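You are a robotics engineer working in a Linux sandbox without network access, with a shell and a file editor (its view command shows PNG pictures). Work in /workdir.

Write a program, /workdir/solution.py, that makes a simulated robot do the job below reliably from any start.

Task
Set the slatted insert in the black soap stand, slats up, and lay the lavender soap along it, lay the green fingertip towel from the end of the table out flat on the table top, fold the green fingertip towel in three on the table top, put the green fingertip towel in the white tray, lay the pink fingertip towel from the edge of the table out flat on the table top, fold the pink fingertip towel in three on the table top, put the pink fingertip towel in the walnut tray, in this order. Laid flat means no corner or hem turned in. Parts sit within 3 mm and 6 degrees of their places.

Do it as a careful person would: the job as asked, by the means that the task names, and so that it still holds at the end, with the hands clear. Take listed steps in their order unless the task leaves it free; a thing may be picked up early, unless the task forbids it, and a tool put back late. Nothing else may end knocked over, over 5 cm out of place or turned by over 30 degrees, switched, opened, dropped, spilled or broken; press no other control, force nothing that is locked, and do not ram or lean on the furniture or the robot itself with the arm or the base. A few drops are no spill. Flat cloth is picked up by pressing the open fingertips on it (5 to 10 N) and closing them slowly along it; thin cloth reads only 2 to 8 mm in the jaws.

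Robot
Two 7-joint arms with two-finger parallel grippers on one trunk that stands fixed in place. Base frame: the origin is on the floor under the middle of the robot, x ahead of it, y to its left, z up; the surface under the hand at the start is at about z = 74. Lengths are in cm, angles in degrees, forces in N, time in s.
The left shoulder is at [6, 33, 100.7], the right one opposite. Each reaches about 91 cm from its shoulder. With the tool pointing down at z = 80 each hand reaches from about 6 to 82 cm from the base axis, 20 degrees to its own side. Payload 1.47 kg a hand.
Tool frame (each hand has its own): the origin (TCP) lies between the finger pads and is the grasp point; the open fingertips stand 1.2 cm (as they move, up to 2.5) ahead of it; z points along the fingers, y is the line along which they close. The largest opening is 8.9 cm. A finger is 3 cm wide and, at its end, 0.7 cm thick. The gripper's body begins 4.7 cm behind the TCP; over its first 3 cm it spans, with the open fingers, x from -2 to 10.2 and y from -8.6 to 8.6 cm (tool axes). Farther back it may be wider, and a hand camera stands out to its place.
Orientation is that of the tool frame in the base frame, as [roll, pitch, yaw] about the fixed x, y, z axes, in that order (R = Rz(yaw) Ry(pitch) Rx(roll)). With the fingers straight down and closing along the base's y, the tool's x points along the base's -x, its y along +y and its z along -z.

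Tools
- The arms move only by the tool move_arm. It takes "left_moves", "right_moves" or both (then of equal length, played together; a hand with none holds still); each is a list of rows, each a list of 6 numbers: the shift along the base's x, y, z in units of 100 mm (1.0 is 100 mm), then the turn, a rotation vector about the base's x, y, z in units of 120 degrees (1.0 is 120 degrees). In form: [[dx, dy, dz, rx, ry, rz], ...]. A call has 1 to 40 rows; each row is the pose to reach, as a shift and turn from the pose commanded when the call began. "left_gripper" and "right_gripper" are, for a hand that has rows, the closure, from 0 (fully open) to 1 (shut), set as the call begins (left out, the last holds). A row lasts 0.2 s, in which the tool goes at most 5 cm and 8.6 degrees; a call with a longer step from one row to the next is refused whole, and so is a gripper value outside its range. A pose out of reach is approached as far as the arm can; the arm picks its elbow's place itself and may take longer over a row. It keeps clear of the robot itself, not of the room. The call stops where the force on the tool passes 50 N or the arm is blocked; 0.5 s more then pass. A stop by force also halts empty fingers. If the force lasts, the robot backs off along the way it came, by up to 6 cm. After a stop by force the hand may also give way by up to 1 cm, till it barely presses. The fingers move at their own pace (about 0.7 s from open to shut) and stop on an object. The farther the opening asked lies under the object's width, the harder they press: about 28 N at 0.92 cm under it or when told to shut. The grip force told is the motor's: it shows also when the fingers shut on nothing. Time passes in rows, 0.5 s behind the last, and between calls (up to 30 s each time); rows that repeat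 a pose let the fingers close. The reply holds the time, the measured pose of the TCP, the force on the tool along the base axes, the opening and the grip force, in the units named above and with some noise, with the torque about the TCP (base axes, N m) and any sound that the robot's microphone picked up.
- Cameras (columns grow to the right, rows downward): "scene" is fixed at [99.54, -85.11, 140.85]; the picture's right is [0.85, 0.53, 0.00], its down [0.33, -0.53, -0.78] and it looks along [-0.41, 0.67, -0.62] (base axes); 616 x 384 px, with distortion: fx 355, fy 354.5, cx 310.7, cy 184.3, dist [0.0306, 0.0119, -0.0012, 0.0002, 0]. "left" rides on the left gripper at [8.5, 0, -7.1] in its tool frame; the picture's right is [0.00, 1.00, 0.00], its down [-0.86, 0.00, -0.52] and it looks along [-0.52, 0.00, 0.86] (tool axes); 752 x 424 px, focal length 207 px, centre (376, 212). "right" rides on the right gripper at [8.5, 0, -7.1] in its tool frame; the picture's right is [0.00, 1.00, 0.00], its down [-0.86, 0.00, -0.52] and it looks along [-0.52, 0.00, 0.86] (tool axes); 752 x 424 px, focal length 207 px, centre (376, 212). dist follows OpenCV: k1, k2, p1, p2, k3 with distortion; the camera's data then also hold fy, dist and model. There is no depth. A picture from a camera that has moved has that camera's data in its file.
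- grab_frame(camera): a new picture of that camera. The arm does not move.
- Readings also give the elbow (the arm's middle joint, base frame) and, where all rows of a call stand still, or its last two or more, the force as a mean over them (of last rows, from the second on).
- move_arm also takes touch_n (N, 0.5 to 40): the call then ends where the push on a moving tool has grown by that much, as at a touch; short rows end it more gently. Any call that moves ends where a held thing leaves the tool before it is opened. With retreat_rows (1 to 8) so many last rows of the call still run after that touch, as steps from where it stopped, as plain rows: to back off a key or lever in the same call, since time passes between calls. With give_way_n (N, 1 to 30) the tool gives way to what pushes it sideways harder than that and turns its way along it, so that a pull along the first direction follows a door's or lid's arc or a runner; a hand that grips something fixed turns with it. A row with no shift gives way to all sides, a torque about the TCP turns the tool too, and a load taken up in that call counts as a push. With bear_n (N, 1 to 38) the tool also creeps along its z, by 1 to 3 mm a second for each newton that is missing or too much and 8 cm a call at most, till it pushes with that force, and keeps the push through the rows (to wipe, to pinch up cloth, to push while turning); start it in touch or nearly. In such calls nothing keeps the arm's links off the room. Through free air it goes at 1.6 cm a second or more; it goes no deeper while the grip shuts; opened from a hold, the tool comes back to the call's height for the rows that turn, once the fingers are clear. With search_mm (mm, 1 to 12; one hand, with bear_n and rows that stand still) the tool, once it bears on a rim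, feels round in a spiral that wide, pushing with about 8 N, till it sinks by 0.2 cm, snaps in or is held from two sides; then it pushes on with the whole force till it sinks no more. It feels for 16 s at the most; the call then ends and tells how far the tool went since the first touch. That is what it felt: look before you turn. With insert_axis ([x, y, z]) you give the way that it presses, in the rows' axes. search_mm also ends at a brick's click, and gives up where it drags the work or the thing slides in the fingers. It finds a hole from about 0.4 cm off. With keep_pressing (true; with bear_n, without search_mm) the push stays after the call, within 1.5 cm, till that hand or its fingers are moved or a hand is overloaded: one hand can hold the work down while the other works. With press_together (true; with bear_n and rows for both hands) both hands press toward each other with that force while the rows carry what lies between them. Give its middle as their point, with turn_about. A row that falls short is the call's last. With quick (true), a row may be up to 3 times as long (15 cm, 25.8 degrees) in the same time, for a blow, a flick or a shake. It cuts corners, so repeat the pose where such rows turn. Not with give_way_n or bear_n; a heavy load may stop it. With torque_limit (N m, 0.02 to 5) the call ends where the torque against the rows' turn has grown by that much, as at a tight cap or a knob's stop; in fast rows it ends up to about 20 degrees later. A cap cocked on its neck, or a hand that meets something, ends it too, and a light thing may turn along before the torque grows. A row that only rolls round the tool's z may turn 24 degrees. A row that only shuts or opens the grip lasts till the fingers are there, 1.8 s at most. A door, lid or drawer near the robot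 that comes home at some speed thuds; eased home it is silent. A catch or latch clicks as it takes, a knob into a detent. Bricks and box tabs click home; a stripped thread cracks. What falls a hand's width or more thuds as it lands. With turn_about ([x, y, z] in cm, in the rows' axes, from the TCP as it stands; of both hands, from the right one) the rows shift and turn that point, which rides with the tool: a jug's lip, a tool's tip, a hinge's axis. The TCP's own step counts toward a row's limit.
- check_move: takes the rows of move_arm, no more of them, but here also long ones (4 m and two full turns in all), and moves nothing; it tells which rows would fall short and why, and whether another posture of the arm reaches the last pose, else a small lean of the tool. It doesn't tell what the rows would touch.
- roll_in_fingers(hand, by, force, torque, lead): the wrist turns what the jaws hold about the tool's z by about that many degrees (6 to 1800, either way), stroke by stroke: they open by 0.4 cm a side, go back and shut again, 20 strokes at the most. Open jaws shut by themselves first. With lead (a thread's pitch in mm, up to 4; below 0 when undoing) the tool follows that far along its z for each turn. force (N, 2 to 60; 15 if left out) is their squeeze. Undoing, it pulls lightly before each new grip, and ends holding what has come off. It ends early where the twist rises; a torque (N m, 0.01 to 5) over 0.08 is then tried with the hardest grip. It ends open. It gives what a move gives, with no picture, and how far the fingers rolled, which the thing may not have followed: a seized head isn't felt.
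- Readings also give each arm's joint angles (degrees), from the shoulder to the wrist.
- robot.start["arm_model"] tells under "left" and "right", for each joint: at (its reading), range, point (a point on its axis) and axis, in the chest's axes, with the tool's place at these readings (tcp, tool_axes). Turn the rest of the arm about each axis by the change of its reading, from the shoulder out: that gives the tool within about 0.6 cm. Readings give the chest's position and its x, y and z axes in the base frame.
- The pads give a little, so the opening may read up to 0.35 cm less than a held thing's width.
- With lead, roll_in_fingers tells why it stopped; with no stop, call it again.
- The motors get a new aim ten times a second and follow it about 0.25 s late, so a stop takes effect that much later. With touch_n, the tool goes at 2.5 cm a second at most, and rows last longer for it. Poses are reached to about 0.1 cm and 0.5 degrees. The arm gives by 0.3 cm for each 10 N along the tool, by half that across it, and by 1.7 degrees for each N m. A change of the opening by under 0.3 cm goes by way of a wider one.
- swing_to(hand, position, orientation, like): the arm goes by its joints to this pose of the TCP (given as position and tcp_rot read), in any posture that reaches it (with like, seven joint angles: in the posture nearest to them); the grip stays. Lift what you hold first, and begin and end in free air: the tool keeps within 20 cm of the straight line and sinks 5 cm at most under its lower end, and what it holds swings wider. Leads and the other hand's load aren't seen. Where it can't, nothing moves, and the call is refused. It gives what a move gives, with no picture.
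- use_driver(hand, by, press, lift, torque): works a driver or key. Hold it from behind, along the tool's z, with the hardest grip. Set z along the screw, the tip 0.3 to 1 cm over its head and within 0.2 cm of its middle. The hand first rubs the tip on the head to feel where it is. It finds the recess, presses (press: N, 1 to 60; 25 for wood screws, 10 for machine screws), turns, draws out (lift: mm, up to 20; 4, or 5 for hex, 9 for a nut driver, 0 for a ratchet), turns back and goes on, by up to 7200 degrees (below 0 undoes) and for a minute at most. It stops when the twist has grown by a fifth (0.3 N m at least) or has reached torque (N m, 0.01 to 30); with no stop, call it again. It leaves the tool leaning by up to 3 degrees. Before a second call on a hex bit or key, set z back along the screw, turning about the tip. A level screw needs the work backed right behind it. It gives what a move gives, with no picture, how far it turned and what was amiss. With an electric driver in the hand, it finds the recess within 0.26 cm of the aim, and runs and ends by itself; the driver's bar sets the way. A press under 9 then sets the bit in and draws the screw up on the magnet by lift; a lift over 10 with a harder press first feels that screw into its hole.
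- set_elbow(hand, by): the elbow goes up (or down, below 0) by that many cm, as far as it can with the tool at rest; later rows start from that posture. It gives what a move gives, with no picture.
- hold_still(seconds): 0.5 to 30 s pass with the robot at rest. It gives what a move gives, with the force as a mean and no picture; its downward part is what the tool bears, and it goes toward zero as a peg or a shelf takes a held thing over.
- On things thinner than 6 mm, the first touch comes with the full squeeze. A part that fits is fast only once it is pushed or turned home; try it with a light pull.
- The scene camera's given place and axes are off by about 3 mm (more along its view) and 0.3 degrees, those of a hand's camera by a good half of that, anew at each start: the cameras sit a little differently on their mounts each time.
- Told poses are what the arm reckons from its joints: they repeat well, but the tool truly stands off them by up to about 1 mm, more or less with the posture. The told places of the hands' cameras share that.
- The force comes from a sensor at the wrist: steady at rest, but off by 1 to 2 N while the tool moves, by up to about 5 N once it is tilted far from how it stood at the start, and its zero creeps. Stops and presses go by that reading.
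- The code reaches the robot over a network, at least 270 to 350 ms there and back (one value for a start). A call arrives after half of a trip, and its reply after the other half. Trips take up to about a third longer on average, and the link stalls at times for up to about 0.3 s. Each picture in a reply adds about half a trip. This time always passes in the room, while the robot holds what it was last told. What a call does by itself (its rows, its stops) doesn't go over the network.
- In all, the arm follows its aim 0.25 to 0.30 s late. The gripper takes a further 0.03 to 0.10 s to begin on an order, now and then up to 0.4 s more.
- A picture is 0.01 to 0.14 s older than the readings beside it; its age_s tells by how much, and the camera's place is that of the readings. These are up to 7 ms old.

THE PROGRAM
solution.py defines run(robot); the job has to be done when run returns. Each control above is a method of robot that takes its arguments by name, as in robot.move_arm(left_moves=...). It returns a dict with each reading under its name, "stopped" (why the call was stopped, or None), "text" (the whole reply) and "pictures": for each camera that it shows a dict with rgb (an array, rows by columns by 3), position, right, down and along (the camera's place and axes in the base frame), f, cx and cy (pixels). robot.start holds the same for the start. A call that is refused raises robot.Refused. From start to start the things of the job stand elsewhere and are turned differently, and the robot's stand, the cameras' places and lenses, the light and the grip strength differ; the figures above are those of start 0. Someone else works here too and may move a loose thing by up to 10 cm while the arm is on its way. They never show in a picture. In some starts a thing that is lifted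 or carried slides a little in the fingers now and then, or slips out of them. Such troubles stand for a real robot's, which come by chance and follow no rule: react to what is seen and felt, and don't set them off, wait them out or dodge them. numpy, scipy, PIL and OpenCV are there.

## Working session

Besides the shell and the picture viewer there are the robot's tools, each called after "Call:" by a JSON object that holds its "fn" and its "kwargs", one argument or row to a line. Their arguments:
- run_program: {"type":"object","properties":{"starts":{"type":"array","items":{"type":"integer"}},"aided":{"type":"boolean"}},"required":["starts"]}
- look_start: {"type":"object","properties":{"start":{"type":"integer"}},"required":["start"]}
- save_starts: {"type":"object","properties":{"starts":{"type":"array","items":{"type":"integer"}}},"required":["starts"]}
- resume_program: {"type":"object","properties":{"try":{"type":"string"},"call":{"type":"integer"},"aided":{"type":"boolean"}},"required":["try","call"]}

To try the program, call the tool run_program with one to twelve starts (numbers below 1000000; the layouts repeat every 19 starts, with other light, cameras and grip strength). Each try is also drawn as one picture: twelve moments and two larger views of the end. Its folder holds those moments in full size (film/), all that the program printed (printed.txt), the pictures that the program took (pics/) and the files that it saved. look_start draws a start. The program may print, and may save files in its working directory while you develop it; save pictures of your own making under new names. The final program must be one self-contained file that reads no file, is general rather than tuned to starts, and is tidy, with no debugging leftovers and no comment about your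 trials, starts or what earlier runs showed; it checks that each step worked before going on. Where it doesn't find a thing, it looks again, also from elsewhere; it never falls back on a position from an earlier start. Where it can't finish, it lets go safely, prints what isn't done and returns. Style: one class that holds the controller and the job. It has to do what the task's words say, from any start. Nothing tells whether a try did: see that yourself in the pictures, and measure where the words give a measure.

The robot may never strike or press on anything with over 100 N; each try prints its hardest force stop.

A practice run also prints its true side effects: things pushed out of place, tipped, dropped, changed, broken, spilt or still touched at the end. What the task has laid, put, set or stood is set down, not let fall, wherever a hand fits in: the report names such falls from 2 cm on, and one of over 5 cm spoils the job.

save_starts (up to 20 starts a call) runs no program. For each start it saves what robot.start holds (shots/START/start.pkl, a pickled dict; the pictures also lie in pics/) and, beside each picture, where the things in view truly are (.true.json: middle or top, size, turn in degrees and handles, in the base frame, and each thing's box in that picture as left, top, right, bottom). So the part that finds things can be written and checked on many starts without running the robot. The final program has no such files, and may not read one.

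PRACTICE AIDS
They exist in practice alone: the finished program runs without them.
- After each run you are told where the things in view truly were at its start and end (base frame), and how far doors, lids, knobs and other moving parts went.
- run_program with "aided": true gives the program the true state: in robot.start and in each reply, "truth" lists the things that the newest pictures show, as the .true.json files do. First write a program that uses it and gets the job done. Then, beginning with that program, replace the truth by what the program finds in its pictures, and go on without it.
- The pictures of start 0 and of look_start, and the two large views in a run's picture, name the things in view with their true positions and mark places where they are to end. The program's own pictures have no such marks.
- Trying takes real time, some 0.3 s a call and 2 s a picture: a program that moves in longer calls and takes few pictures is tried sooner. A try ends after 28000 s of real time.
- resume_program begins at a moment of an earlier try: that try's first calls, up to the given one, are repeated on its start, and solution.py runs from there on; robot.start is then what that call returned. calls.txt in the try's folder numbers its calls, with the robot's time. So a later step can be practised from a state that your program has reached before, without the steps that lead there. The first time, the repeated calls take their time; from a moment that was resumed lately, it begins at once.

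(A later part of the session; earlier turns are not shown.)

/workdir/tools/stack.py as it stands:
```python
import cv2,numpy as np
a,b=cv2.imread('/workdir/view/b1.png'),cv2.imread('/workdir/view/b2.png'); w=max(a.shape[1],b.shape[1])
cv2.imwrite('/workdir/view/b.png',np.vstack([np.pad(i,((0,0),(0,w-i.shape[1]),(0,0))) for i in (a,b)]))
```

Call:
{"fn": "run_program", "kwargs": {
  "starts": [317,327,328,329,330,331,332,333,334,335,336,337]
}}

```text
start 317: the program ran to its end; ended at 726 s after 289 calls; force stops 0; side effects: none; picture: runs/057_start317/film.png
truly, at the start (base frame, cm): slatted insert middle [51.4, -2.8, 74.8], turned 54.0 degrees; lavender soap middle [72.5, -16.0, 75.1], turned 63.0 degrees; fingertip towel middle [58.7, 20.4, 76.5], its own corners [[63.6, 19.6, 74.3], [58.5, 11.5, 74.3], [51.8, 12.4, 74.3], [66.7, 24.7, 74.3]], 23% lying open; table top top [65.0, -35.5, 74.0], turned -90.0 degrees; tray white top [43.8, -57.6, 74.6], turned -6.0 degrees; fingertip towel middle [38.4, 18.2, 75.9], its own corners [[40.2, 25.7, 74.3], [48.4, 17.7, 74.3], [26.0, 14.1, 74.3], [39.1, 23.3, 75.8]], 36% lying open; tray walnut top [44.0, -37.6, 74.6], turned 6.0 degrees; walnut tray middle [44.0, -37.6, 75.3], turned 6.0 degrees; soap stand middle [62.0, -13.5, 74.9], turned -90.0 degrees
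truly, at the end (base frame, cm): slatted insert middle [62.1, -13.4, 75.8], turned 90.0 degrees; lavender soap middle [62.0, -13.5, 77.8], turned 90.0 degrees; fingertip towel middle [43.5, -58.7, 75.5], its own corners [[27.9, -60.0, 74.9], [57.1, -64.7, 75.2], [57.6, -55.2, 76.6], [29.3, -54.5, 76.6]], 36% lying open; table top top [65.0, -35.5, 74.0], turned -90.0 degrees; tray white top [43.8, -57.6, 74.6], turned -6.0 degrees; fingertip towel middle [45.5, -37.3, 75.6], its own corners [[60.2, -40.2, 76.7], [32.2, -43.1, 76.8], [29.6, -36.1, 74.9], [58.4, -30.8, 74.9]], 35% lying open; tray walnut top [44.0, -37.6, 74.6], turned 6.0 degrees; walnut tray middle [44.0, -37.6, 75.3], turned 6.0 degrees; soap stand middle [62.0, -13.5, 74.9], turned -90.0 degrees

start 327: the program ran to its end; ended at 556 s after 241 calls; force stops 0; side effects: none; picture: runs/057_start327/film.png
truly, at the start (base frame, cm): slatted insert middle [50.8, 7.8, 74.8], turned 95.0 degrees; lavender soap middle [73.0, -6.9, 75.1], turned 41.0 degrees; fingertip towel middle [58.7, 30.3, 76.5], its own corners [[63.6, 29.5, 74.3], [58.5, 21.4, 74.3], [51.8, 22.4, 74.3], [66.7, 34.6, 74.3]], 23% lying open; table top top [65.0, -25.5, 74.0], turned -90.0 degrees; tray white top [43.9, -47.4, 74.6], turned 5.0 degrees; fingertip towel middle [35.0, 28.2, 76.0], its own corners [[38.3, 35.8, 74.3], [44.0, 27.9, 74.3], [23.0, 23.2, 74.3], [36.1, 33.4, 76.7]], 34% lying open; tray walnut top [42.4, -28.3, 74.6], turned 3.0 degrees; white tray middle [43.9, -47.4, 75.3], turned 5.0 degrees; blue pyjama top middle [62.4, -80.0, 76.9], its own corners (two of the hem, then the upper outer ends) [[67.2, -82.0, 74.2], [60.6, -81.4, 74.1], [53.8, -82.0, 74.1], [68.9,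 -76.2, 74.1]], the middle of its top edge [56.9, -78.5, 76.2], 20% lying open
truly, at the end (base frame, cm): slatted insert middle [61.9, -3.5, 75.8], turned 90.0 degrees; lavender soap middle [62.0, -3.3, 77.8], turned 90.0 degrees; fingertip towel middle [44.9, -46.7, 75.6], its own corners [[30.5, -43.5, 76.9], [59.2, -41.2, 76.0], [58.9, -50.6, 74.9], [29.4, -50.0, 75.1]], 35% lying open; table top top [65.0, -25.5, 74.0], turned -90.0 degrees; tray white top [43.9, -47.4, 74.6], turned 5.0 degrees; fingertip towel middle [42.4, -28.1, 75.6], its own corners [[28.6, -24.3, 74.9], [30.3, -32.5, 77.9], [54.8, -32.3, 76.4], [54.8, -22.4, 74.9]], 34% lying open; tray walnut top [42.4, -28.3, 74.6], turned 3.0 degrees; walnut tray middle [42.4, -28.3, 75.3], turned 3.0 degrees; white tray middle [43.9, -47.4, 75.3], turned 5.0 degrees; soap stand middle [62.0, -3.5, 74.9], turned -90.0 degrees

start 328: the program ran to its end; ended at 561 s after 219 calls; force stops 0; side effects: none; picture: runs/057_start328/film.png
truly, at the start (base frame, cm): slatted insert middle [61.6, 18.2, 74.8], turned -45.0 degrees; lavender soap middle [76.0, 10.2, 75.1], turned 77.0 degrees; fingertip towel middle [63.7, 35.3, 76.5], its own corners [[68.6, 34.5, 74.3], [63.5, 26.4, 74.3], [56.8, 27.4, 74.3], [71.7, 39.6, 74.3]], 23% lying open; table top top [70.0, -20.5, 74.0], turned -90.0 degrees; tray white top [52.7, -42.6, 74.6], turned 3.0 degrees; fingertip towel middle [40.0, 33.2, 76.0], its own corners [[43.3, 40.8, 74.3], [49.0, 32.9, 74.3], [28.0, 28.2, 74.3], [41.1, 38.4, 76.7]], 34% lying open; tray walnut top [50.4, -22.9, 74.6], turned 7.0 degrees; walnut tray middle [50.4, -22.9, 75.3], turned 7.0 degrees; soap stand middle [67.0, 1.5, 74.9], turned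 -90.0 degrees
truly, at the end (base frame, cm): slatted insert middle [67.0, 1.5, 75.8], turned -89.0 degrees; lavender soap middle [67.0, 1.5, 77.8], turned 91.0 degrees; fingertip towel middle [52.2, -43.1, 75.5], its own corners [[38.0, -46.7, 74.9], [38.9, -40.9, 76.2], [64.6, -37.8, 76.9], [64.7, -47.9, 74.9]], 38% lying open; table top top [70.0, -20.5, 74.0], turned -90.0 degrees; tray white top [52.7, -42.6, 74.6], turned 3.0 degrees; fingertip towel middle [51.4, -22.6, 75.6], its own corners [[35.5, -21.4, 74.9], [64.7, -15.9, 74.9], [66.6, -24.9, 76.6], [37.1, -27.3, 76.6]], 36% lying open; tray walnut top [50.4, -22.9, 74.6], turned 7.0 degrees; walnut tray middle [50.4, -22.9, 75.3], turned 7.0 degrees; white tray middle [52.7, -42.6, 75.3], turned 3.0 degrees; soap stand middle [67.0, 1.5, 74.9], turned -90.0 degrees

start 329: the program ran to its end; ended at 515 s after 200 calls; force stops 0; side effects: none; picture: runs/057_start329/film.png
truly, at the start (base frame, cm): slatted insert middle [58.6, 11.9, 74.8], turned -173.0 degrees; lavender soap middle [60.3, -15.9, 75.1], turned 179.0 degrees; fingertip towel middle [58.7, 30.4, 76.5], its own corners [[63.5, 29.6, 74.3], [58.5, 21.5, 74.3], [51.8, 22.4, 74.3], [66.7, 34.7, 74.3]], 23% lying open; table top top [65.0, -25.5, 74.0], turned -90.0 degrees; tray white top [47.8, -47.3, 74.6], turned 1.0 degrees; fingertip towel middle [40.1, 32.0, 75.9], its own corners [[41.8, 39.4, 74.3], [49.5, 31.0, 74.3], [27.6, 28.3, 74.3], [40.6, 37.1, 77.5]], 35% lying open; tray walnut top [44.8, -29.6, 74.6], turned -2.0 degrees; walnut tray middle [44.8, -29.6, 75.3], turned -2.0 degrees; soap stand middle [62.0, -3.5, 74.9], turned -90.0 degrees; white tray middle [47.8, -47.3, 75.3],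 turned 1.0 degrees
truly, at the end (base frame, cm): slatted insert middle [62.0, -3.4, 75.8], turned 90.0 degrees; lavender soap middle [62.0, -3.5, 77.8], turned -90.0 degrees; fingertip towel middle [47.6, -47.7, 75.5], its own corners [[59.3, -41.6, 74.9], [60.6, -51.5, 76.1], [34.7, -51.2, 76.8], [33.5, -46.1, 74.9]], 37% lying open; table top top [65.0, -25.5, 74.0], turned -90.0 degrees; tray white top [47.8, -47.3, 74.6], turned 1.0 degrees; fingertip towel middle [45.9, -29.3, 75.6], its own corners [[60.2, -34.0, 76.4], [31.4, -32.8, 76.9], [30.3, -26.2, 74.9], [59.9, -24.5, 74.9]], 35% lying open; tray walnut top [44.8, -29.6, 74.6], turned -2.0 degrees; walnut tray middle [44.8, -29.6, 75.3], turned -2.0 degrees; white tray middle [47.8, -47.3, 75.3], turned 1.0 degrees; soap stand middle [62.0, -3.5, 74.9], turned -90.0 degrees

start 330: the program ran to its end; ended at 598 s after 238 calls; force stops 0; side effects: none; picture: runs/057_start330/film.png
truly, at the start (base frame, cm): slatted insert middle [79.6, 5.3, 74.8], turned 53.0 degrees; lavender soap middle [57.4, 2.6, 75.1], turned -6.0 degrees; fingertip towel middle [63.7, 35.3, 76.5], its own corners [[68.6, 34.5, 74.3], [63.5, 26.4, 74.3], [56.8, 27.4, 74.3], [71.7, 39.6, 74.3]], 23% lying open; table top top [70.0, -20.5, 74.0], turned -90.0 degrees; tray white top [47.1, -42.2, 74.6], turned 4.0 degrees; fingertip towel middle [40.0, 33.2, 76.0], its own corners [[43.3, 40.8, 74.3], [49.0, 32.9, 74.3], [28.0, 28.2, 74.3], [41.1, 38.4, 76.7]], 34% lying open; tray walnut top [49.6, -22.2, 74.6], turned -2.0 degrees; walnut tray middle [49.6, -22.2, 75.3], turned -2.0 degrees; soap stand middle [67.0, 1.5, 74.9], turned -90.0 degrees; white tray middle [47.1, -42.2, 75.3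], turned 4.0 degrees
truly, at the end (base frame, cm): slatted insert middle [66.9, 1.6, 75.8], turned -90.0 degrees; lavender soap middle [66.9, 1.5, 77.8], turned -90.0 degrees; fingertip towel middle [46.4, -42.7, 75.5], its own corners [[31.2, -45.5, 75.0], [60.8, -46.0, 74.9], [59.3, -36.9, 76.2], [31.7, -41.8, 76.6]], 37% lying open; table top top [70.0, -20.5, 74.0], turned -90.0 degrees; tray white top [47.1, -42.2, 74.6], turned 4.0 degrees; fingertip towel middle [50.6, -21.8, 75.6], its own corners [[63.3, -27.5, 76.2], [63.9, -18.4, 75.0], [37.5, -16.2, 74.9], [37.4, -24.5, 76.5]], 35% lying open; tray walnut top [49.6, -22.2, 74.6], turned -2.0 degrees; walnut tray middle [49.6, -22.2, 75.3], turned -2.0 degrees; white tray middle [47.1, -42.2, 75.3], turned 4.0 degrees; soap stand middle [67.0, 1.5, 74.9], turned -90.0 degrees

start 331: the program ran to its end; ended at 695 s after 274 calls; force stops 0; side effects: none; picture: runs/057_start331/film.png
truly, at the start (base frame, cm): slatted insert middle [81.8, 9.1, 74.8], turned -71.0 degrees; lavender soap middle [60.2, 12.8, 75.1], turned 88.0 degrees; fingertip towel middle [63.7, 35.4, 76.5], its own corners [[68.5, 34.6, 74.3], [63.5, 26.5, 74.3], [56.8, 27.4, 74.3], [71.7, 39.7, 74.3]], 23% lying open; table top top [70.0, -20.5, 74.0], turned -90.0 degrees; tray white top [53.1, -43.8, 74.6], turned 0.0 degrees; fingertip towel middle [44.6, 33.1, 75.9], its own corners [[48.1, 40.7, 74.3], [54.2, 32.7, 74.3], [32.6, 30.2, 74.3], [41.7, 46.8, 74.3]], 40% lying open; tray walnut top [51.0, -23.2, 74.6], turned -6.0 degrees; walnut tray middle [51.0, -23.2, 75.3], turned -6.0 degrees; soap stand middle [67.0, 1.5, 74.9], turned -90.0 degrees; white tray middle [53.1, -43.8, 75.3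], turned 0.0 degrees
truly, at the end (base frame, cm): slatted insert middle [67.0, 1.6, 75.8], turned -90.0 degrees; lavender soap middle [67.0, 1.4, 77.8], turned 90.0 degrees; fingertip towel middle [52.1, -44.1, 75.5], its own corners [[37.7, -48.9, 75.0], [66.6, -48.2, 75.4], [66.0, -39.6, 76.3], [37.2, -42.2, 76.6]], 35% lying open; table top top [70.0, -20.5, 74.0], turned -90.0 degrees; tray white top [53.1, -43.8, 74.6], turned 0.0 degrees; fingertip towel middle [51.6, -23.6, 75.6], its own corners [[38.3, -25.5, 77.1], [37.3, -19.4, 74.9], [64.1, -20.0, 74.9], [64.6, -29.6, 76.3]], 37% lying open; tray walnut top [51.0, -23.2, 74.6], turned -6.0 degrees; walnut tray middle [51.0, -23.2, 75.3], turned -6.0 degrees; white tray middle [53.1, -43.8, 75.3], turned 0.0 degrees; soap stand middle [67.0, 1.5, 74.9], turned -90.0 degrees

start 332: the program ran to its end; ended at 870 s after 362 calls; force stops 0; side effects: none; picture: runs/057_start332/film.png
truly, at the start (base frame, cm): slatted insert middle [63.8, 15.3, 74.8], turned -13.0 degrees; lavender soap middle [71.7, -13.3, 75.1], turned 40.0 degrees; fingertip towel middle [63.7, 35.4, 76.5], its own corners [[68.5, 34.6, 74.3], [63.5, 26.5, 74.3], [56.8, 27.4, 74.3], [71.7, 39.7, 74.3]], 23% lying open; table top top [70.0, -20.5, 74.0], turned -90.0 degrees; tray white top [51.9, -43.9, 74.6], turned 1.0 degrees; fingertip towel middle [40.0, 33.2, 76.0], its own corners [[43.3, 40.8, 74.3], [49.0, 32.9, 74.3], [28.0, 28.2, 74.3], [41.1, 38.5, 76.7]], 34% lying open; tray walnut top [48.5, -24.9, 74.6], turned 0.0 degrees; white tray middle [51.9, -43.9, 75.3], turned 1.0 degrees; soap stand middle [67.0, 1.5, 74.9], turned -90.0 degrees; walnut tray middle [48.5, -24.9, 75.3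], turned 0.0 degrees
truly, at the end (base frame, cm): slatted insert middle [67.1, 1.6, 75.8], turned -90.0 degrees; lavender soap middle [67.0, 1.6, 77.8], turned 90.0 degrees; fingertip towel middle [51.7, -44.4, 75.6], its own corners [[63.9, -49.2, 74.9], [62.3, -38.4, 76.8], [38.9, -41.8, 76.7], [37.5, -47.4, 75.0]], 36% lying open; table top top [70.0, -20.5, 74.0], turned -90.0 degrees; tray white top [51.9, -43.9, 74.6], turned 1.0 degrees; fingertip towel middle [49.5, -25.2, 75.6], its own corners [[35.7, -29.5, 76.8], [63.8, -29.1, 76.6], [63.0, -20.2, 74.9], [33.8, -23.2, 74.9]], 35% lying open; tray walnut top [48.5, -24.9, 74.6], turned 0.0 degrees; walnut tray middle [48.5, -24.9, 75.3], turned 0.0 degrees; white tray middle [51.9, -43.9, 75.3], turned 1.0 degrees; soap stand middle [67.0, 1.5, 74.9], turned -90.0 degrees

start 333: the program ran to its end; ended at 623 s after 255 calls; force stops 0; side effects: none; picture: runs/057_start333/film.png
truly, at the start (base frame, cm): slatted insert middle [79.4, 6.1, 74.8], turned -123.0 degrees; lavender soap middle [63.7, -19.5, 75.1], turned 12.0 degrees; fingertip towel middle [63.7, 25.4, 76.5], its own corners [[68.5, 24.6, 74.3], [63.5, 16.5, 74.3], [56.8, 17.4, 74.3], [71.7, 29.7, 74.3]], 23% lying open; table top top [70.0, -30.5, 74.0], turned -90.0 degrees; tray white top [53.6, -52.1, 74.6], turned 0.0 degrees; fingertip towel middle [40.0, 23.2, 76.0], its own corners [[43.3, 30.8, 74.3], [49.0, 22.9, 74.3], [28.0, 18.2, 74.3], [41.1, 28.5, 76.7]], 34% lying open; tray walnut top [46.4, -34.8, 74.6], turned -1.0 degrees; walnut tray middle [46.4, -34.8, 75.3], turned -1.0 degrees; soap stand middle [67.0, -8.5, 74.9], turned -90.0 degrees
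truly, at the end (base frame, cm): slatted insert middle [67.0, -8.6, 75.8], turned -90.0 degrees; lavender soap middle [67.1, -8.6, 77.8], turned 89.0 degrees; fingertip towel middle [54.1, -52.1, 75.6], its own corners [[39.9, -47.9, 76.7], [68.1, -47.4, 76.5], [68.0, -56.8, 74.9], [38.7, -55.4, 74.9]], 36% lying open; table top top [70.0, -30.5, 74.0], turned -90.0 degrees; tray white top [53.6, -52.1, 74.6], turned 0.0 degrees; fingertip towel middle [46.9, -34.7, 75.6], its own corners [[34.4, -39.5, 77.2], [33.1, -30.6, 74.9], [59.3, -29.1, 74.9], [59.5, -38.7, 76.8]], 35% lying open; tray walnut top [46.4, -34.8, 74.6], turned -1.0 degrees; walnut tray middle [46.4, -34.8, 75.3], turned -1.0 degrees; soap stand middle [67.0, -8.5, 74.9], turned -90.0 degrees; white tray middle [53.6, -52.1, 75.3], turned 0.0 degrees

start 334: the program ran to its end; ended at 652 s after 257 calls; force stops 0; side effects: none; picture: runs/057_start334/film.png
truly, at the start (base frame, cm): slatted insert middle [52.8, 18.9, 74.8], turned 79.0 degrees; lavender soap middle [52.6, -2.9, 75.1], turned -159.0 degrees; fingertip towel middle [58.7, 40.4, 76.5], its own corners [[63.5, 39.6, 74.3], [58.5, 31.5, 74.3], [51.8, 32.4, 74.3], [66.7, 44.7, 74.3]], 23% lying open; table top top [65.0, -15.5, 74.0], turned -90.0 degrees; tray white top [48.6, -38.6, 74.6], turned -2.0 degrees; fingertip towel middle [35.0, 38.2, 76.0], its own corners [[38.3, 45.8, 74.3], [44.0, 37.9, 74.3], [23.0, 33.2, 74.3], [36.1, 43.5, 76.7]], 34% lying open; tray walnut top [45.7, -18.3, 74.6], turned 2.0 degrees; walnut tray middle [45.7, -18.3, 75.3], turned 2.0 degrees; soap stand middle [62.0, 6.5, 74.9], turned -90.0 degrees; white tray middle [48.6, -38.6, 75.3], turned -2.0 degrees
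truly, at the end (base frame, cm): slatted insert middle [62.0, 6.6, 75.8], turned 90.0 degrees; lavender soap middle [62.0, 6.6, 77.8], turned -90.0 degrees; fingertip towel middle [48.3, -38.6, 75.5], its own corners [[32.3, -39.7, 75.0], [61.4, -44.2, 74.9], [63.4, -35.6, 76.7], [34.3, -35.2, 77.2]], 36% lying open; table top top [65.0, -15.5, 74.0], turned -90.0 degrees; tray white top [48.6, -38.6, 74.6], turned -2.0 degrees; fingertip towel middle [45.3, -18.5, 75.6], its own corners [[32.4, -25.4, 77.2], [59.7, -20.1, 77.1], [58.5, -11.8, 74.9], [30.2, -15.5, 75.3]], 37% lying open; tray walnut top [45.7, -18.3, 74.6], turned 2.0 degrees; walnut tray middle [45.7, -18.3, 75.3], turned 2.0 degrees; white tray middle [48.6, -38.6, 75.3], turned -2.0 degrees; soap stand middle [62.0, 6.5, 74.9], turned -90.0 degrees

start 335: the program ran to its end; ended at 744 s after 302 calls; force stops 0; side effects: none; picture: runs/057_start335/film.png
truly, at the start (base frame, cm): slatted insert middle [51.0, 7.0, 74.8], turned 7.0 degrees; lavender soap middle [53.0, -10.3, 75.1], turned -43.0 degrees; fingertip towel middle [58.7, 30.4, 76.5], its own corners [[63.5, 29.6, 74.3], [58.5, 21.5, 74.3], [51.8, 22.4, 74.3], [66.7, 34.7, 74.3]], 23% lying open; table top top [65.0, -25.5, 74.0], turned -90.0 degrees; tray white top [41.5, -48.8, 74.6], turned -1.0 degrees; fingertip towel middle [35.0, 28.2, 76.0], its own corners [[38.3, 35.8, 74.3], [44.0, 27.9, 74.3], [23.0, 23.2, 74.3], [36.1, 33.5, 76.7]], 34% lying open; tray walnut top [44.6, -27.6, 74.6], turned 9.0 degrees; walnut tray middle [44.6, -27.6, 75.3], turned 9.0 degrees; soap stand middle [62.0, -3.5, 74.9], turned -90.0 degrees
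truly, at the end (base frame, cm): slatted insert middle [61.8, -3.4, 75.8], turned -91.0 degrees; lavender soap middle [61.8, -3.5, 77.8], turned 89.0 degrees; fingertip towel middle [42.0, -48.9, 75.6], its own corners [[55.1, -54.1, 74.9], [54.0, -44.3, 76.9], [29.7, -43.3, 76.3], [29.0, -54.2, 75.3]], 36% lying open; table top top [65.0, -25.5, 74.0], turned -90.0 degrees; tray white top [41.5, -48.8, 74.6], turned -1.0 degrees; fingertip towel middle [45.0, -27.4, 75.6], its own corners [[58.7, -21.1, 74.9], [29.3, -25.3, 75.4], [32.0, -34.8, 77.0], [60.3, -29.0, 76.0]], 36% lying open; tray walnut top [44.6, -27.6, 74.6], turned 9.0 degrees; walnut tray middle [44.6, -27.6, 75.3], turned 9.0 degrees; soap stand middle [61.7, -3.5, 74.9], turned -90.0 degrees; white tray middle [41.5, -48.8, 75.3], turned -1.0 degrees

start 336: the program ran to its end; ended at 466 s after 193 calls; force stops 0; side effects: none; picture: runs/057_start336/film.png
truly, at the start (base frame, cm): slatted insert middle [51.4, -2.8, 74.8], turned 54.0 degrees; lavender soap middle [72.5, -16.0, 75.1], turned 63.0 degrees; fingertip towel middle [58.7, 20.4, 76.5], its own corners [[63.6, 19.6, 74.3], [58.5, 11.5, 74.3], [51.8, 12.4, 74.3], [66.7, 24.7, 74.3]], 23% lying open; table top top [65.0, -35.5, 74.0], turned -90.0 degrees; tray white top [43.8, -57.6, 74.6], turned -6.0 degrees; fingertip towel middle [38.4, 18.2, 75.9], its own corners [[40.2, 25.7, 74.3], [48.4, 17.7, 74.3], [26.0, 14.1, 74.3], [39.1, 23.3, 75.8]], 36% lying open; tray walnut top [44.0, -37.6, 74.6], turned 6.0 degrees; walnut tray middle [44.0, -37.6, 75.3], turned 6.0 degrees; soap stand middle [62.0, -13.5, 74.9], turned -90.0 degrees; white tray middle [43.8, -57.6, 75.3], turned -6.0 degrees
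truly, at the end (base frame, cm): slatted insert middle [62.0, -13.5, 75.8], turned 90.0 degrees; lavender soap middle [62.0, -13.6, 77.8], turned 90.0 degrees; fingertip towel middle [44.5, -57.7, 75.6], its own corners [[57.3, -53.7, 76.4], [56.6, -63.6, 74.9], [30.3, -61.6, 74.9], [32.1, -53.1, 76.9]], 35% lying open; table top top [65.0, -35.5, 74.0], turned -90.0 degrees; tray white top [43.8, -57.6, 74.6], turned -6.0 degrees; fingertip towel middle [44.3, -37.4, 75.6], its own corners [[32.3, -43.5, 77.1], [30.7, -33.5, 74.9], [56.5, -31.6, 74.9], [56.9, -40.8, 76.4]], 35% lying open; tray walnut top [44.0, -37.6, 74.6], turned 6.0 degrees; walnut tray middle [44.0, -37.6, 75.3], turned 6.0 degrees; soap stand middle [62.0, -13.5, 74.9], turned -90.0 degrees

start 337: the program ran to its end; ended at 810 s after 326 calls; force stops 0; side effects: none; picture: runs/057_start337/film.png
truly, at the start (base frame, cm): slatted insert middle [67.2, 23.1, 74.8], turned -61.0 degrees; lavender soap middle [71.4, -10.4, 75.1], turned 173.0 degrees; fingertip towel middle [63.7, 40.4, 76.5], its own corners [[68.5, 39.6, 74.3], [63.5, 31.5, 74.3], [56.8, 32.4, 74.3], [71.7, 44.7, 74.3]], 23% lying open; table top top [70.0, -15.5, 74.0], turned -90.0 degrees; tray white top [51.9, -36.3, 74.6], turned -9.0 degrees; fingertip towel middle [40.0, 38.2, 76.0], its own corners [[43.3, 45.8, 74.3], [49.0, 37.9, 74.3], [28.0, 33.2, 74.3], [41.1, 43.5, 76.7]], 34% lying open; tray walnut top [47.8, -16.2, 74.6], turned -5.0 degrees; blue pyjama top middle [67.4, -69.9, 76.9], its own corners (two of the hem, then the upper outer ends) [[72.2, -71.9, 74.2], [65.7, -71.4, 74.1], [58.9, -72.0, 74.1], [73.9, -66.2, 74.1]], the middle of its top edge [61.9, -68.5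, 76.2], 20% lying open; white tray middle [51.9, -36.3, 75.3], turned -9.0 degrees
truly, at the end (base frame, cm): slatted insert middle [67.1, 6.6, 75.8], turned -90.0 degrees; lavender soap middle [67.0, 6.5, 77.8], turned -90.0 degrees; fingertip towel middle [51.8, -36.7, 75.5], its own corners [[66.2, -34.3, 76.7], [38.1, -31.7, 76.7], [36.3, -37.9, 74.9], [65.3, -43.4, 74.9]], 36% lying open; table top top [70.0, -15.5, 74.0], turned -90.0 degrees; tray white top [51.9, -36.3, 74.6], turned -9.0 degrees; fingertip towel middle [48.8, -15.9, 75.6], its own corners [[62.2, -12.1, 74.9], [33.0, -13.1, 75.1], [34.9, -18.5, 76.6], [62.2, -21.9, 77.1]], 36% lying open; tray walnut top [47.8, -16.2, 74.6], turned -5.0 degrees; walnut tray middle [47.8, -16.2, 75.3], turned -5.0 degrees; white tray middle [51.9, -36.3, 75.3], turned -9.0 degrees; soap stand middle [67.0, 6.5, 74.9], turned -90.0 degrees
```

```bash
cd /workdir; for d in runs/057_*; do echo "== $d: $(cat $d/printed.txt | head -5)"; done; python3 tools/v9.py 'runs/057_*' flat 110 13 && cp view/a.png view/b1.png && python3 tools/v9.py 'runs/057_*' tray 185 14 && cp view/a.png view/b2.png && python3 tools/stack.py; cat tools/v9.py; python3 -c "
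from PIL import Image
print(Image.open('view/b.png').size)"
```

```text
== runs/057_start317: 
== runs/057_start327: 
== runs/057_start328: 
== runs/057_start329: 
== runs/057_start330: 
== runs/057_start331: 
== runs/057_start332: 
== runs/057_start333: 
== runs/057_start334: 
== runs/057_start335: 
== runs/057_start336: 
== runs/057_start337: 
26
28
# contact sheet of an unaided run: flat state, strip and tray pictures
import sys,glob,json,cv2,numpy as np
kind,size,cols=sys.argv[2],int(sys.argv[3]),int(sys.argv[4])
def top(f,c,half,h,n,hy=None):
    j=json.load(open(f)); im=cv2.imread(f[:-4]+'png'); hy=hy or half
    X,Y=np.meshgrid(c[0]+np.linspace(half,-half,n),c[1]+np.linspace(hy,-hy,int(n*hy/half)),indexing='ij')
    r=np.dstack([X,Y,0*X+74+h])-j['position']; d=r@j['along']
    return cv2.remap(im,np.float32(j['cx']-.5+j['f']*(r@j['right'])/d),np.float32(j['cy']-.5+j['f']*(r@j['down'])/d),cv2.INTER_CUBIC)
T=[]
for d in sorted(glob.glob(sys.argv[1])):
    fs=[f for f in sorted(glob.glob(d+'/pics/*_right.json'))]; P=[np.array(json.load(open(f))['position']) for f in fs]
    hi=[i for i,p in enumerate(P) if 110<p[2]<116]
    ys=np.array([P[i][1] for i in hi])
    # a tray picture lies well to the right of the survey pictures on both sides of it
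    for a,b,c in zip(hi,hi[1:],hi[2:]):
        if P[b][1]<P[a][1]-15 and abs(P[a][1]-P[c][1])<1.0 and abs(P[a][0]-P[c][0])<1:
            e=[k for k in hi if k>c and np.linalg.norm(P[k]-P[b])<4][:1]
            if not e or e[0]>c+4: continue
            m=P[a][:2]-[4.6,0]
            if kind=='flat': t=top(fs[a],m,19,0.4,size)
            else: t=np.hstack([top(fs[e[0]],P[e[0]][:2]-[4.6,0],20,2,size,11)])
            cv2.putText(t,d[-3:]+' '+fs[a if kind=='flat' else e[0]].split('/')[-1][:3],(2,11),0,0.42,(0,255,255),1); T.append(t)
T+=[0*T[0]]*(-len(T)%cols); print(len(T))
cv2.imwrite('/workdir/view/a.png',np.vstack([np.hstack(T[i:i+cols]) for i in range(0,len(T),cols)]))
(1430, 590)
```

View /workdir/view/b.png

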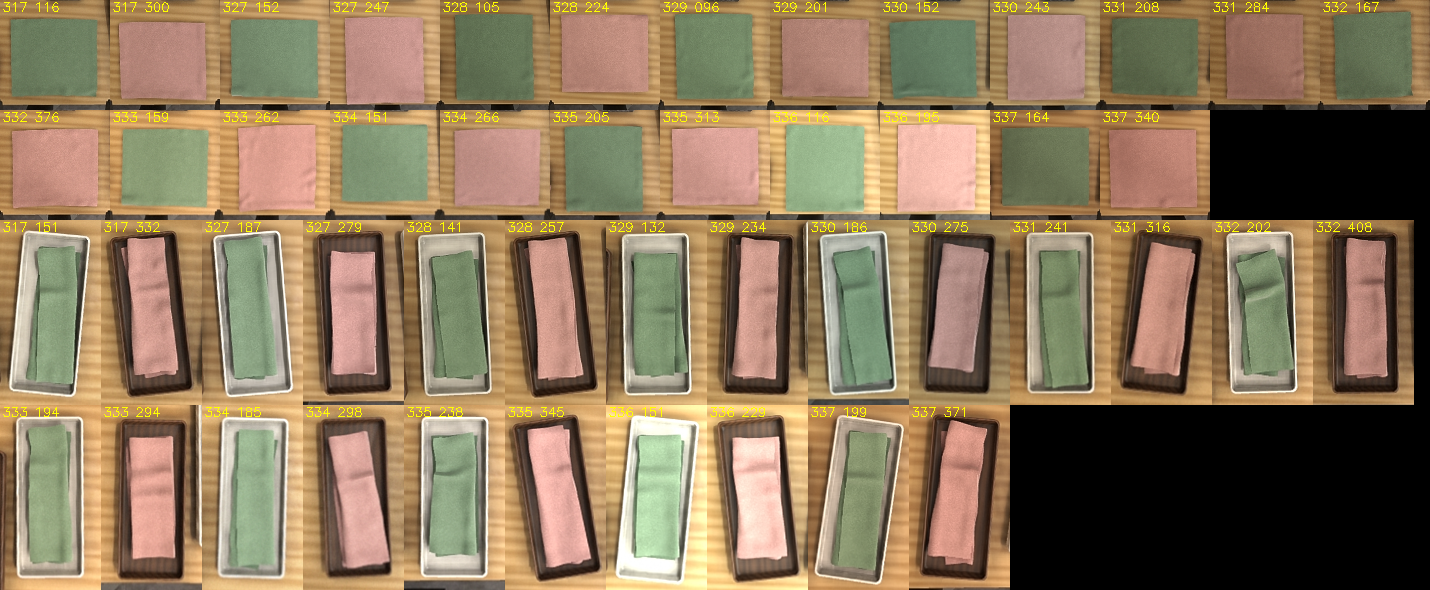

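```bash
cd /workdir && sed -n 420,720p solution.py
```

```text
    def approach_for(self, hand, place):
        """The least pitch at which a hand reaches a place with its jaws across it, and the heading of its fingers."""
        radial = heading(place[:2] - SHOULDER[hand][:2])
        head = radial + wrap(place[2] - radial, 180)
        for pitch in range(0, 34, 2):
            pose = [*place[:2], 1, 180 + head, pitch]
            if self.stretch_of(hand, pose, self.axes_of(pose)) < REACH - 0.4:
                return pitch, head
        return np.inf, head

    def plan_for(self, part):
        """The hand and pitch to take a part with, and whether that grip will do at the stand too."""
        pitches = {h: [self.approach_for(h, self.places[t])[0] for t in (part, "stand")] for h in HANDS}
        nearest = sorted(HANDS, key=lambda h: distance(SHOULDER[h], self.places[part]))
        hand = min(nearest, key=lambda h: max(pitches[h]))
        if max(pitches[hand]) <= 12:
            return hand, max(pitches[hand]), True
        hand = min(nearest, key=lambda h: pitches[h][0])
        return hand, pitches[hand][0], False

    def over(self, hand, place, height, pitch):
        """The pose at which the lower corners of the pads are this high over the middle of a place."""
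        head = self.approach_for(hand, place)[1]
        xy = place[:2] + min(0.035 * pitch, 0.7) * direction(head)
        return [*xy, height + 1.5 * np.sin(np.radians(pitch)), SIDE[hand] * 180 + head, pitch]

    def look_closely(self, hand, thing, pitch, back=0.0):
        """Hovers over a thing and measures it. Gives the picture, or None if the thing is no longer under the hand."""
        expected = self.places[thing]
        pose = self.over(hand, expected, 9, pitch)
        self.travel({hand: [*(pose[:2] + back * direction(pose[3])), *pose[2:]]}, JAWS)
        picture = self.picture(hand)
        score, place = self.fit(picture, thing, expected)
        if thing != "stand" or score < 0.8:
            clear, rough = self.find(picture, thing, expected, 20)
            if clear > 0.4:
                better, fresh = self.fit_afresh(picture, thing, rough)
                place = fresh if better > score or thing != "stand" and distance(rough, expected) > 3 else place
            elif thing != "stand" or score < 0.6:
                self.look_around(thing)
                return None
        self.places[thing] = place
        return picture if distance(place, expected) < 2 and abs(wrap(place[2] - expected[2], 180)) < 15 else None

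    def inspect_stand(self, hand):
        """Measures the stand with the camera right above it, where errors of height and size matter least."""
        for _ in range(4):
            picture = self.look_closely(hand, "stand", 13, back=6.6)
            if picture is not None:
                self.places["stand"] = self.measure(picture, "stand", self.places["stand"])
                return picture
        raise LookupError("cannot find: stand")

    def seen_in_stand(self, picture, part):
        """Where a part lies in the stand or on its rim, or None if it is not there."""
        stand = self.places["stand"]
        clear, rough = self.find(picture, part, stand, 12, SEAT[part])
        if clear < 0.5 or self.off(rough[:2], "stand") > 2:
            return None
        score, place = self.fit_afresh(picture, part, np.r_[rough[:2], stand[2] + wrap(rough[2] - stand[2], 180)], SEAT[part])
        return self.measure(picture, part, place, SEAT[part]) if score > 0.85 and self.off(place[:2], "stand") < 0 else None

    def space_round(self, part, place, length, width):
        """How far a rectangle at this place stays from all things but the part."""
        points = np.vstack([box_corners(place, a * length, b * width) for a in (0, 0.5, 1) for b in (0, 1)])
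        return min(*(self.off(points, thing).min() for thing in SHAPE if thing != part),
                   *(distance(points[:, None], self.places[colour]).min() + 1 for colour in CLOTH))

    def finger_room(self, part, place):
        return self.space_round(part, place, 3, SHAPE[part][1] + 3)

    def hemmed_in(self, part):
        """True if a part lies on the table too close beside something for a finger to pass."""
        place = self.places[part]
        return self.finger_room(part, place) < 0.7 and self.space_round(part, place, 0, 0) > 0

    def slide_part(self, hand, part):
        """Draws a part that cannot be gripped where it lies to a nearer, open spot, with the fingertips on its top."""
        place, (length, width, top, _) = self.places[part], SHAPE[part]
        radial = heading(place[:2] - SHOULDER[hand][:2])
        choices = []
        for swerve in range(-90, 91, 10):
            shift = np.r_[-7 * direction(radial + swerve), 0]
            passage = min(self.space_round(part, place + share * shift, length, width) for share in (0.25, 0.5, 0.75, 1))
            choices.append((2 * min(passage, 1.5) + min(self.finger_room(part, place + shift), 2) - abs(swerve) / 60, shift))
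        shift = max(choices, key=lambda choice: choice[0])[1]
        spot = place[:2] + 1.3 * direction(radial)
        self.travel({hand: [*spot, top + 4, SIDE[hand] * 180 + radial, 30]}, 2.5)
        self.move({hand: [[*spot, top - 0.3]]}, speed=2, touch_n=3)
        self.jaws([hand], None, bear_n=5)
        self.move({hand: [[*(spot + shift[:2]), self.pose(hand)[2]]]}, speed=4, bear_n=5)
        self.move({hand: [[*self.pose(hand)[:2], 6]]}, speed=10)
        self.places[part] = place + shift
        self.look_closely(hand, part, 25)

    def lay_soap_down(self, hand, pitch):
        """Feels whether the soap has landed on its edge and, if so, tilts it till it lies down."""
        pose = self.over(hand, self.places["soap"], 2.6, pitch)
        self.move({hand: [pose]}, speed=8)
        self.jaws([hand], 1.2)
        if self.gap(hand) > 1.8:
            roll = np.copysign(45, (SHOULDER[hand][:2] - pose[:2]) @ direction(pose[3] - 90))
            self.move({hand: [[*pose[:2], pose[2] + 0.3, *pose[3:], roll]]})
            self.jaws([hand], 7.5)

    def take_part(self, hand, part, pitch, foot, grip):
        width = SHAPE[part][1]
        self.move({hand: [self.over(hand, self.places[part], foot + SHAPE[part][2] + 1, pitch)]}, opening=width + 1.5)
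        if self.move({hand: [self.over(hand, self.places[part], foot + grip, pitch)]}, speed=2.5, touch_n=6):
            self.jaws([hand], width - 1)
            if abs(self.gap(hand) - width) < 0.4:
                self.holding.add(hand)
                return True
            self.jaws([hand], width + 1.5)
            if part == "soap" and foot == 0:
                self.lay_soap_down(hand, pitch)
        return False

    def set_down(self, hand, pose, above):
        """Lowers the held part until it rests. Gives how much higher that was than the pose."""
        self.move({hand: [[*pose[:2], self.pose(hand)[2], *pose[3:]], [*pose[:2], pose[2] + above]]}, speed=8)
        self.move({hand: [[*pose[:2], pose[2] - 0.7]]}, speed=1.2, touch_n=3)
        return self.pose(hand)[2] - pose[2]

    def carry_part(self, hand, part, place, pitch, grip):
        pose = self.over(hand, place, 3.8 + grip, pitch)
        self.move({hand: [[*self.pose(hand)[:2], pose[2]], pose]}, speed=14)
        return self.gap(hand) > SHAPE[part][1] - 0.5

    def seat_part(self, hand, part, goal, pitch, grip):
        """Measures the part in the jaws over the stand and sets it in. The camera's own error cancels out."""
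        held = self.measure(self.picture(hand), part, goal, 3.8, (1.8, 0.6, 6))
        error = np.r_[(held - goal)[:2], 0]
        rest = self.set_down(hand, self.over(hand, goal - error, SEAT[part] + grip, pitch), 1.0)
        return abs(rest) < 0.45

    def put_aside(self, hand, part, pitch, grip):
        other = self.places["soap" if part == "insert" else "insert"]
        spot = max((np.r_[self.middle + [2, y], 0] for y in (0, 9, -9)), key=lambda place: min(distance(place, other), 14))
        if self.carry_part(hand, part, spot, pitch, grip):
            self.set_down(hand, self.over(hand, spot, grip, pitch), 1.6)
        self.places[part] = spot

    def set_in_stand(self, part, slack=0.13):
        """Puts the insert into the stand, or the soap along the insert, and checks how it sits."""
        offset, drift, placed, misses = np.zeros(3), np.zeros(3), False, 0
        for _ in range(14):
            if not placed:
                hand, pitch, direct = self.plan_for(part)
            if np.isinf(pitch):
                self.slide_part(hand, part)
                continue
            lies = None
            if direct:
                picture = self.inspect_stand(hand)
                lies = self.seen_in_stand(picture, part)
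                if part == "soap" and lies is None:
                    insert = self.seen_in_stand(picture, "insert")
                    if insert is None:
                        return False
                    offset = (insert - self.places["stand"]) / 2
            goal = self.places["stand"] + offset
            if lies is not None:
                self.places[part] = lies
                if distance(lies, [goal - offset, goal + offset]).max() < slack and abs(lies[2] - goal[2]) < 3 + 3 * slack:
                    return True
                direct = distance(lies, goal) < 1 and abs(lies[2] - goal[2]) < 12    # askew, it hides the stand's rim
                if placed and distance(lies, goal) < 0.5:
                    drift[:2] += 0.6 * (lies - goal)[:2]
                    slack += 0.035 * (slack < 0.19)
            placed = False
            if lies is None:
                if self.look_closely(hand, part, pitch) is None or self.approach_for(hand, self.places[part])[0] > pitch + 2:
                    continue
                if misses >= (0 if self.hemmed_in(part) else 3):
                    self.slide_part(hand, part)
                    misses = -1
                    continue
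            grip, goal = 0.2 if lies is None and not direct else GRIP[part], goal - drift
            if self.take_part(hand, part, pitch, 0 if lies is None else SEAT[part], grip):
                if direct and self.carry_part(hand, part, goal, pitch, grip) and self.seat_part(hand, part, goal, pitch, grip):
                    self.places[part], placed = goal, True
                elif self.gap(hand) > SHAPE[part][1] - 0.5:
                    self.put_aside(hand, part, pitch, grip)
                else:    # it has slipped out: look for it from here
                    self.places[part] = np.r_[self.pose(hand)[:2], goal[2]]
                self.release([hand], SHAPE[part][1] + 1.2)
            else:
                misses += 1
            self.move({hand: [[*self.pose(hand)[:2], 9]]})
        return False

    def set_up_stand(self):
        return any(self.set_in_stand("insert") and self.set_in_stand("soap") for _ in range(3))

    # ------------------------------------------------------------------ the rim of a towel

    @staticmethod
    def area(ring):
        """The area within a rim, as a share of a flat towel's."""
        return cv2.contourArea(ring.astype(np.float32)) / (LONG * SHORT)

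    @staticmethod
    def box(ring):
        """The smallest rectangle round a rim: its place (heading within 45 degrees of x), depth and width."""
        centre, size, angle = cv2.minAreaRect(ring.astype(np.float32))
        return np.r_[centre, wrap(angle, 90)], *(size[::-1] if abs(wrap(angle, 180)) > 45 else size)

    @staticmethod
    def angles(ring, near, far):
        """The inner angle at each point of a rim, between its stretches from near to far points away."""
        ahead, behind = (np.roll(ring, way * far, 0) - np.roll(ring, way * near, 0) for way in (-1, 1))
        return (heading(behind.T) - heading(ahead.T)) % 360

    @staticmethod
    def arc(ring, first, last):
        return np.roll(ring, -first, 0)[:(last - first) % len(ring) + 1]

    @staticmethod
    def bulge(arc):
        return np.abs((arc - arc[0]) @ direction(heading(arc[-1] - arc[0]) + 90)).max()

    @staticmethod
    def inward(ring, point):
        return unit(ring[distance(ring, point) < 6].mean(0) - point + 0.05 * (ring.mean(0) - point))

    def corners(self, ring):
        """The tips of a rim, as {index: fault}. A true corner of one layer is sharp, square and evenly lit."""
        sharp, angle = self.angles(ring, 0, 10), self.angles(ring, 2, 16)
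        faults = {}
        for k in np.flatnonzero((sharp == ndimage.minimum_filter1d(sharp, 21, mode="wrap")) & (sharp < 170)):
            light = self.shading[distance(self.shading, ring[k]) < 3.5, 2]
            uneven = light.std() if len(light) > 20 else 0.1
            faults[k] = max(sharp[k] - 100, 0) / 12 + abs(angle[k] - 91) / 40 + np.log(max(uneven, 0.015) / 0.015)
        return faults

    def whole_hems(self, ring):
        """Stretches of a rim that may be a whole hem between two true corners, as (fault, start, end)."""
        corners, hems = self.corners(ring), []
        for a, b in itertools.permutations(corners, 2):
            misfit = np.abs(distance(ring[a], ring[b]) + 1 - [SHORT, LONG]).min()
            hems.append((misfit / 2 + self.bulge(self.arc(ring, a, b)) / 1.5 + (corners[a] + corners[b]) / 2, ring[a], ring[b]))
        return hems

    def is_flat(self, ring):
        """True if the rim has four straight sides of full length: no corner or hem is turned in."""
        corners = [np.argmin(distance(ring, corner)) for corner in box_corners(*self.box(ring))]
        sides = [self.arc(ring, a, b) for a, b in zip(corners, np.roll(corners, -1))]
        lengths, bulge = np.array([distance(s[0], s[-1]) for s in sides]), max(self.bulge(s) for s in sides)
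        whole = any(np.all(lengths > np.array(full) - 2) for full in ([LONG, SHORT] * 2, [SHORT, LONG] * 2))
        return whole and bulge < 0.85 and self.area(ring) > 0.935

    # ------------------------------------------------------------------ handling cloth

    def survey(self, colour, centre=None, height=0.4):
        """A towel's rim as seen from above the middle of the free area, or from above another spot."""
        x, y = self.middle if centre is None else centre[:2]
        hand = "left" if y > self.middle[1] + 10 and not self.holding else "right"
        self.travel({hand: [max(x - 1.5, self.least_x(hand)), y, 28, SIDE[hand] * 180, 13]}, JAWS)
        picture = self.picture(hand)
        heap = self.outline(picture, "pink", (x, y)) if colour == "green" and centre is None else None
        if heap is not None:
            self.places["pink"] = heap
        ring = self.outline(picture, colour, (x, y), height=height)
        if ring is None:
            self.let_go()
            self.look_around(colour)
            ring = self.places[colour]
        self.places[colour] = ring
        return ring

    def room(self, colour, xy):
        """How far a point is from the table's edges, the trays' rims, the stand and the other towel."""
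        others = [distance(self.places[c], xy).min() for c in CLOTH if c != colour]
        return min(xy[0] - self.bounds[0], self.bounds[2] - xy[1], self.off(xy, "stand") - 2, *others,
                   *(abs(self.off(xy, tray)) for tray in TRAY.values()))

    def on_rim(self, grasp, opening):
        """True if the open fingers would come down on the rim of a tray at this grasp."""
        offsets = [self.off(box_corners(np.array(grasp), 3, opening + 1.6), tray) for tray in TRAY.values()]
        return any(offset.min() < 0.4 and offset.max() > -1 for offset in offsets)

    def pinch(self, grasps, opening=4.5, above=2.0, press=6):
        """Presses the open fingertips on cloth and closes them along it. A grasp is a pose without a height."""
        if not self.travel({h: [x, y, above, *stance] for h, (x, y, *stance) in grasps.items()}, opening):
            return False
        self.move({h: [[*grasp[:2], -0.3]] for h, grasp in grasps.items()}, speed=2.5, touch_n=4)
        if len(grasps) > 1:
            self.jaws(grasps, None, rows=4, bear_n=press)
        for stage in (5, 3, 0) if opening > 5 else (0,):
            self.jaws(grasps, stage, bear_n=press)
        self.holding |= set(grasps)
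        if all(self.gap(h) > 0.2 for h in grasps):
            return True
        self.release(grasps, opening)
        return False

    def pinch_either_way(self, hand, spot, closing, above=2.0):
        """Pinches along a heading or, where the cloth will not buckle that way, across it."""
        grasps = [(*spot, self.yaw_for(hand, closing + twist)) for twist in (0, 90)]
        return any(self.pinch({hand: grasp}, above=above) for grasp in grasps if not self.on_rim(grasp, 4.5))
```

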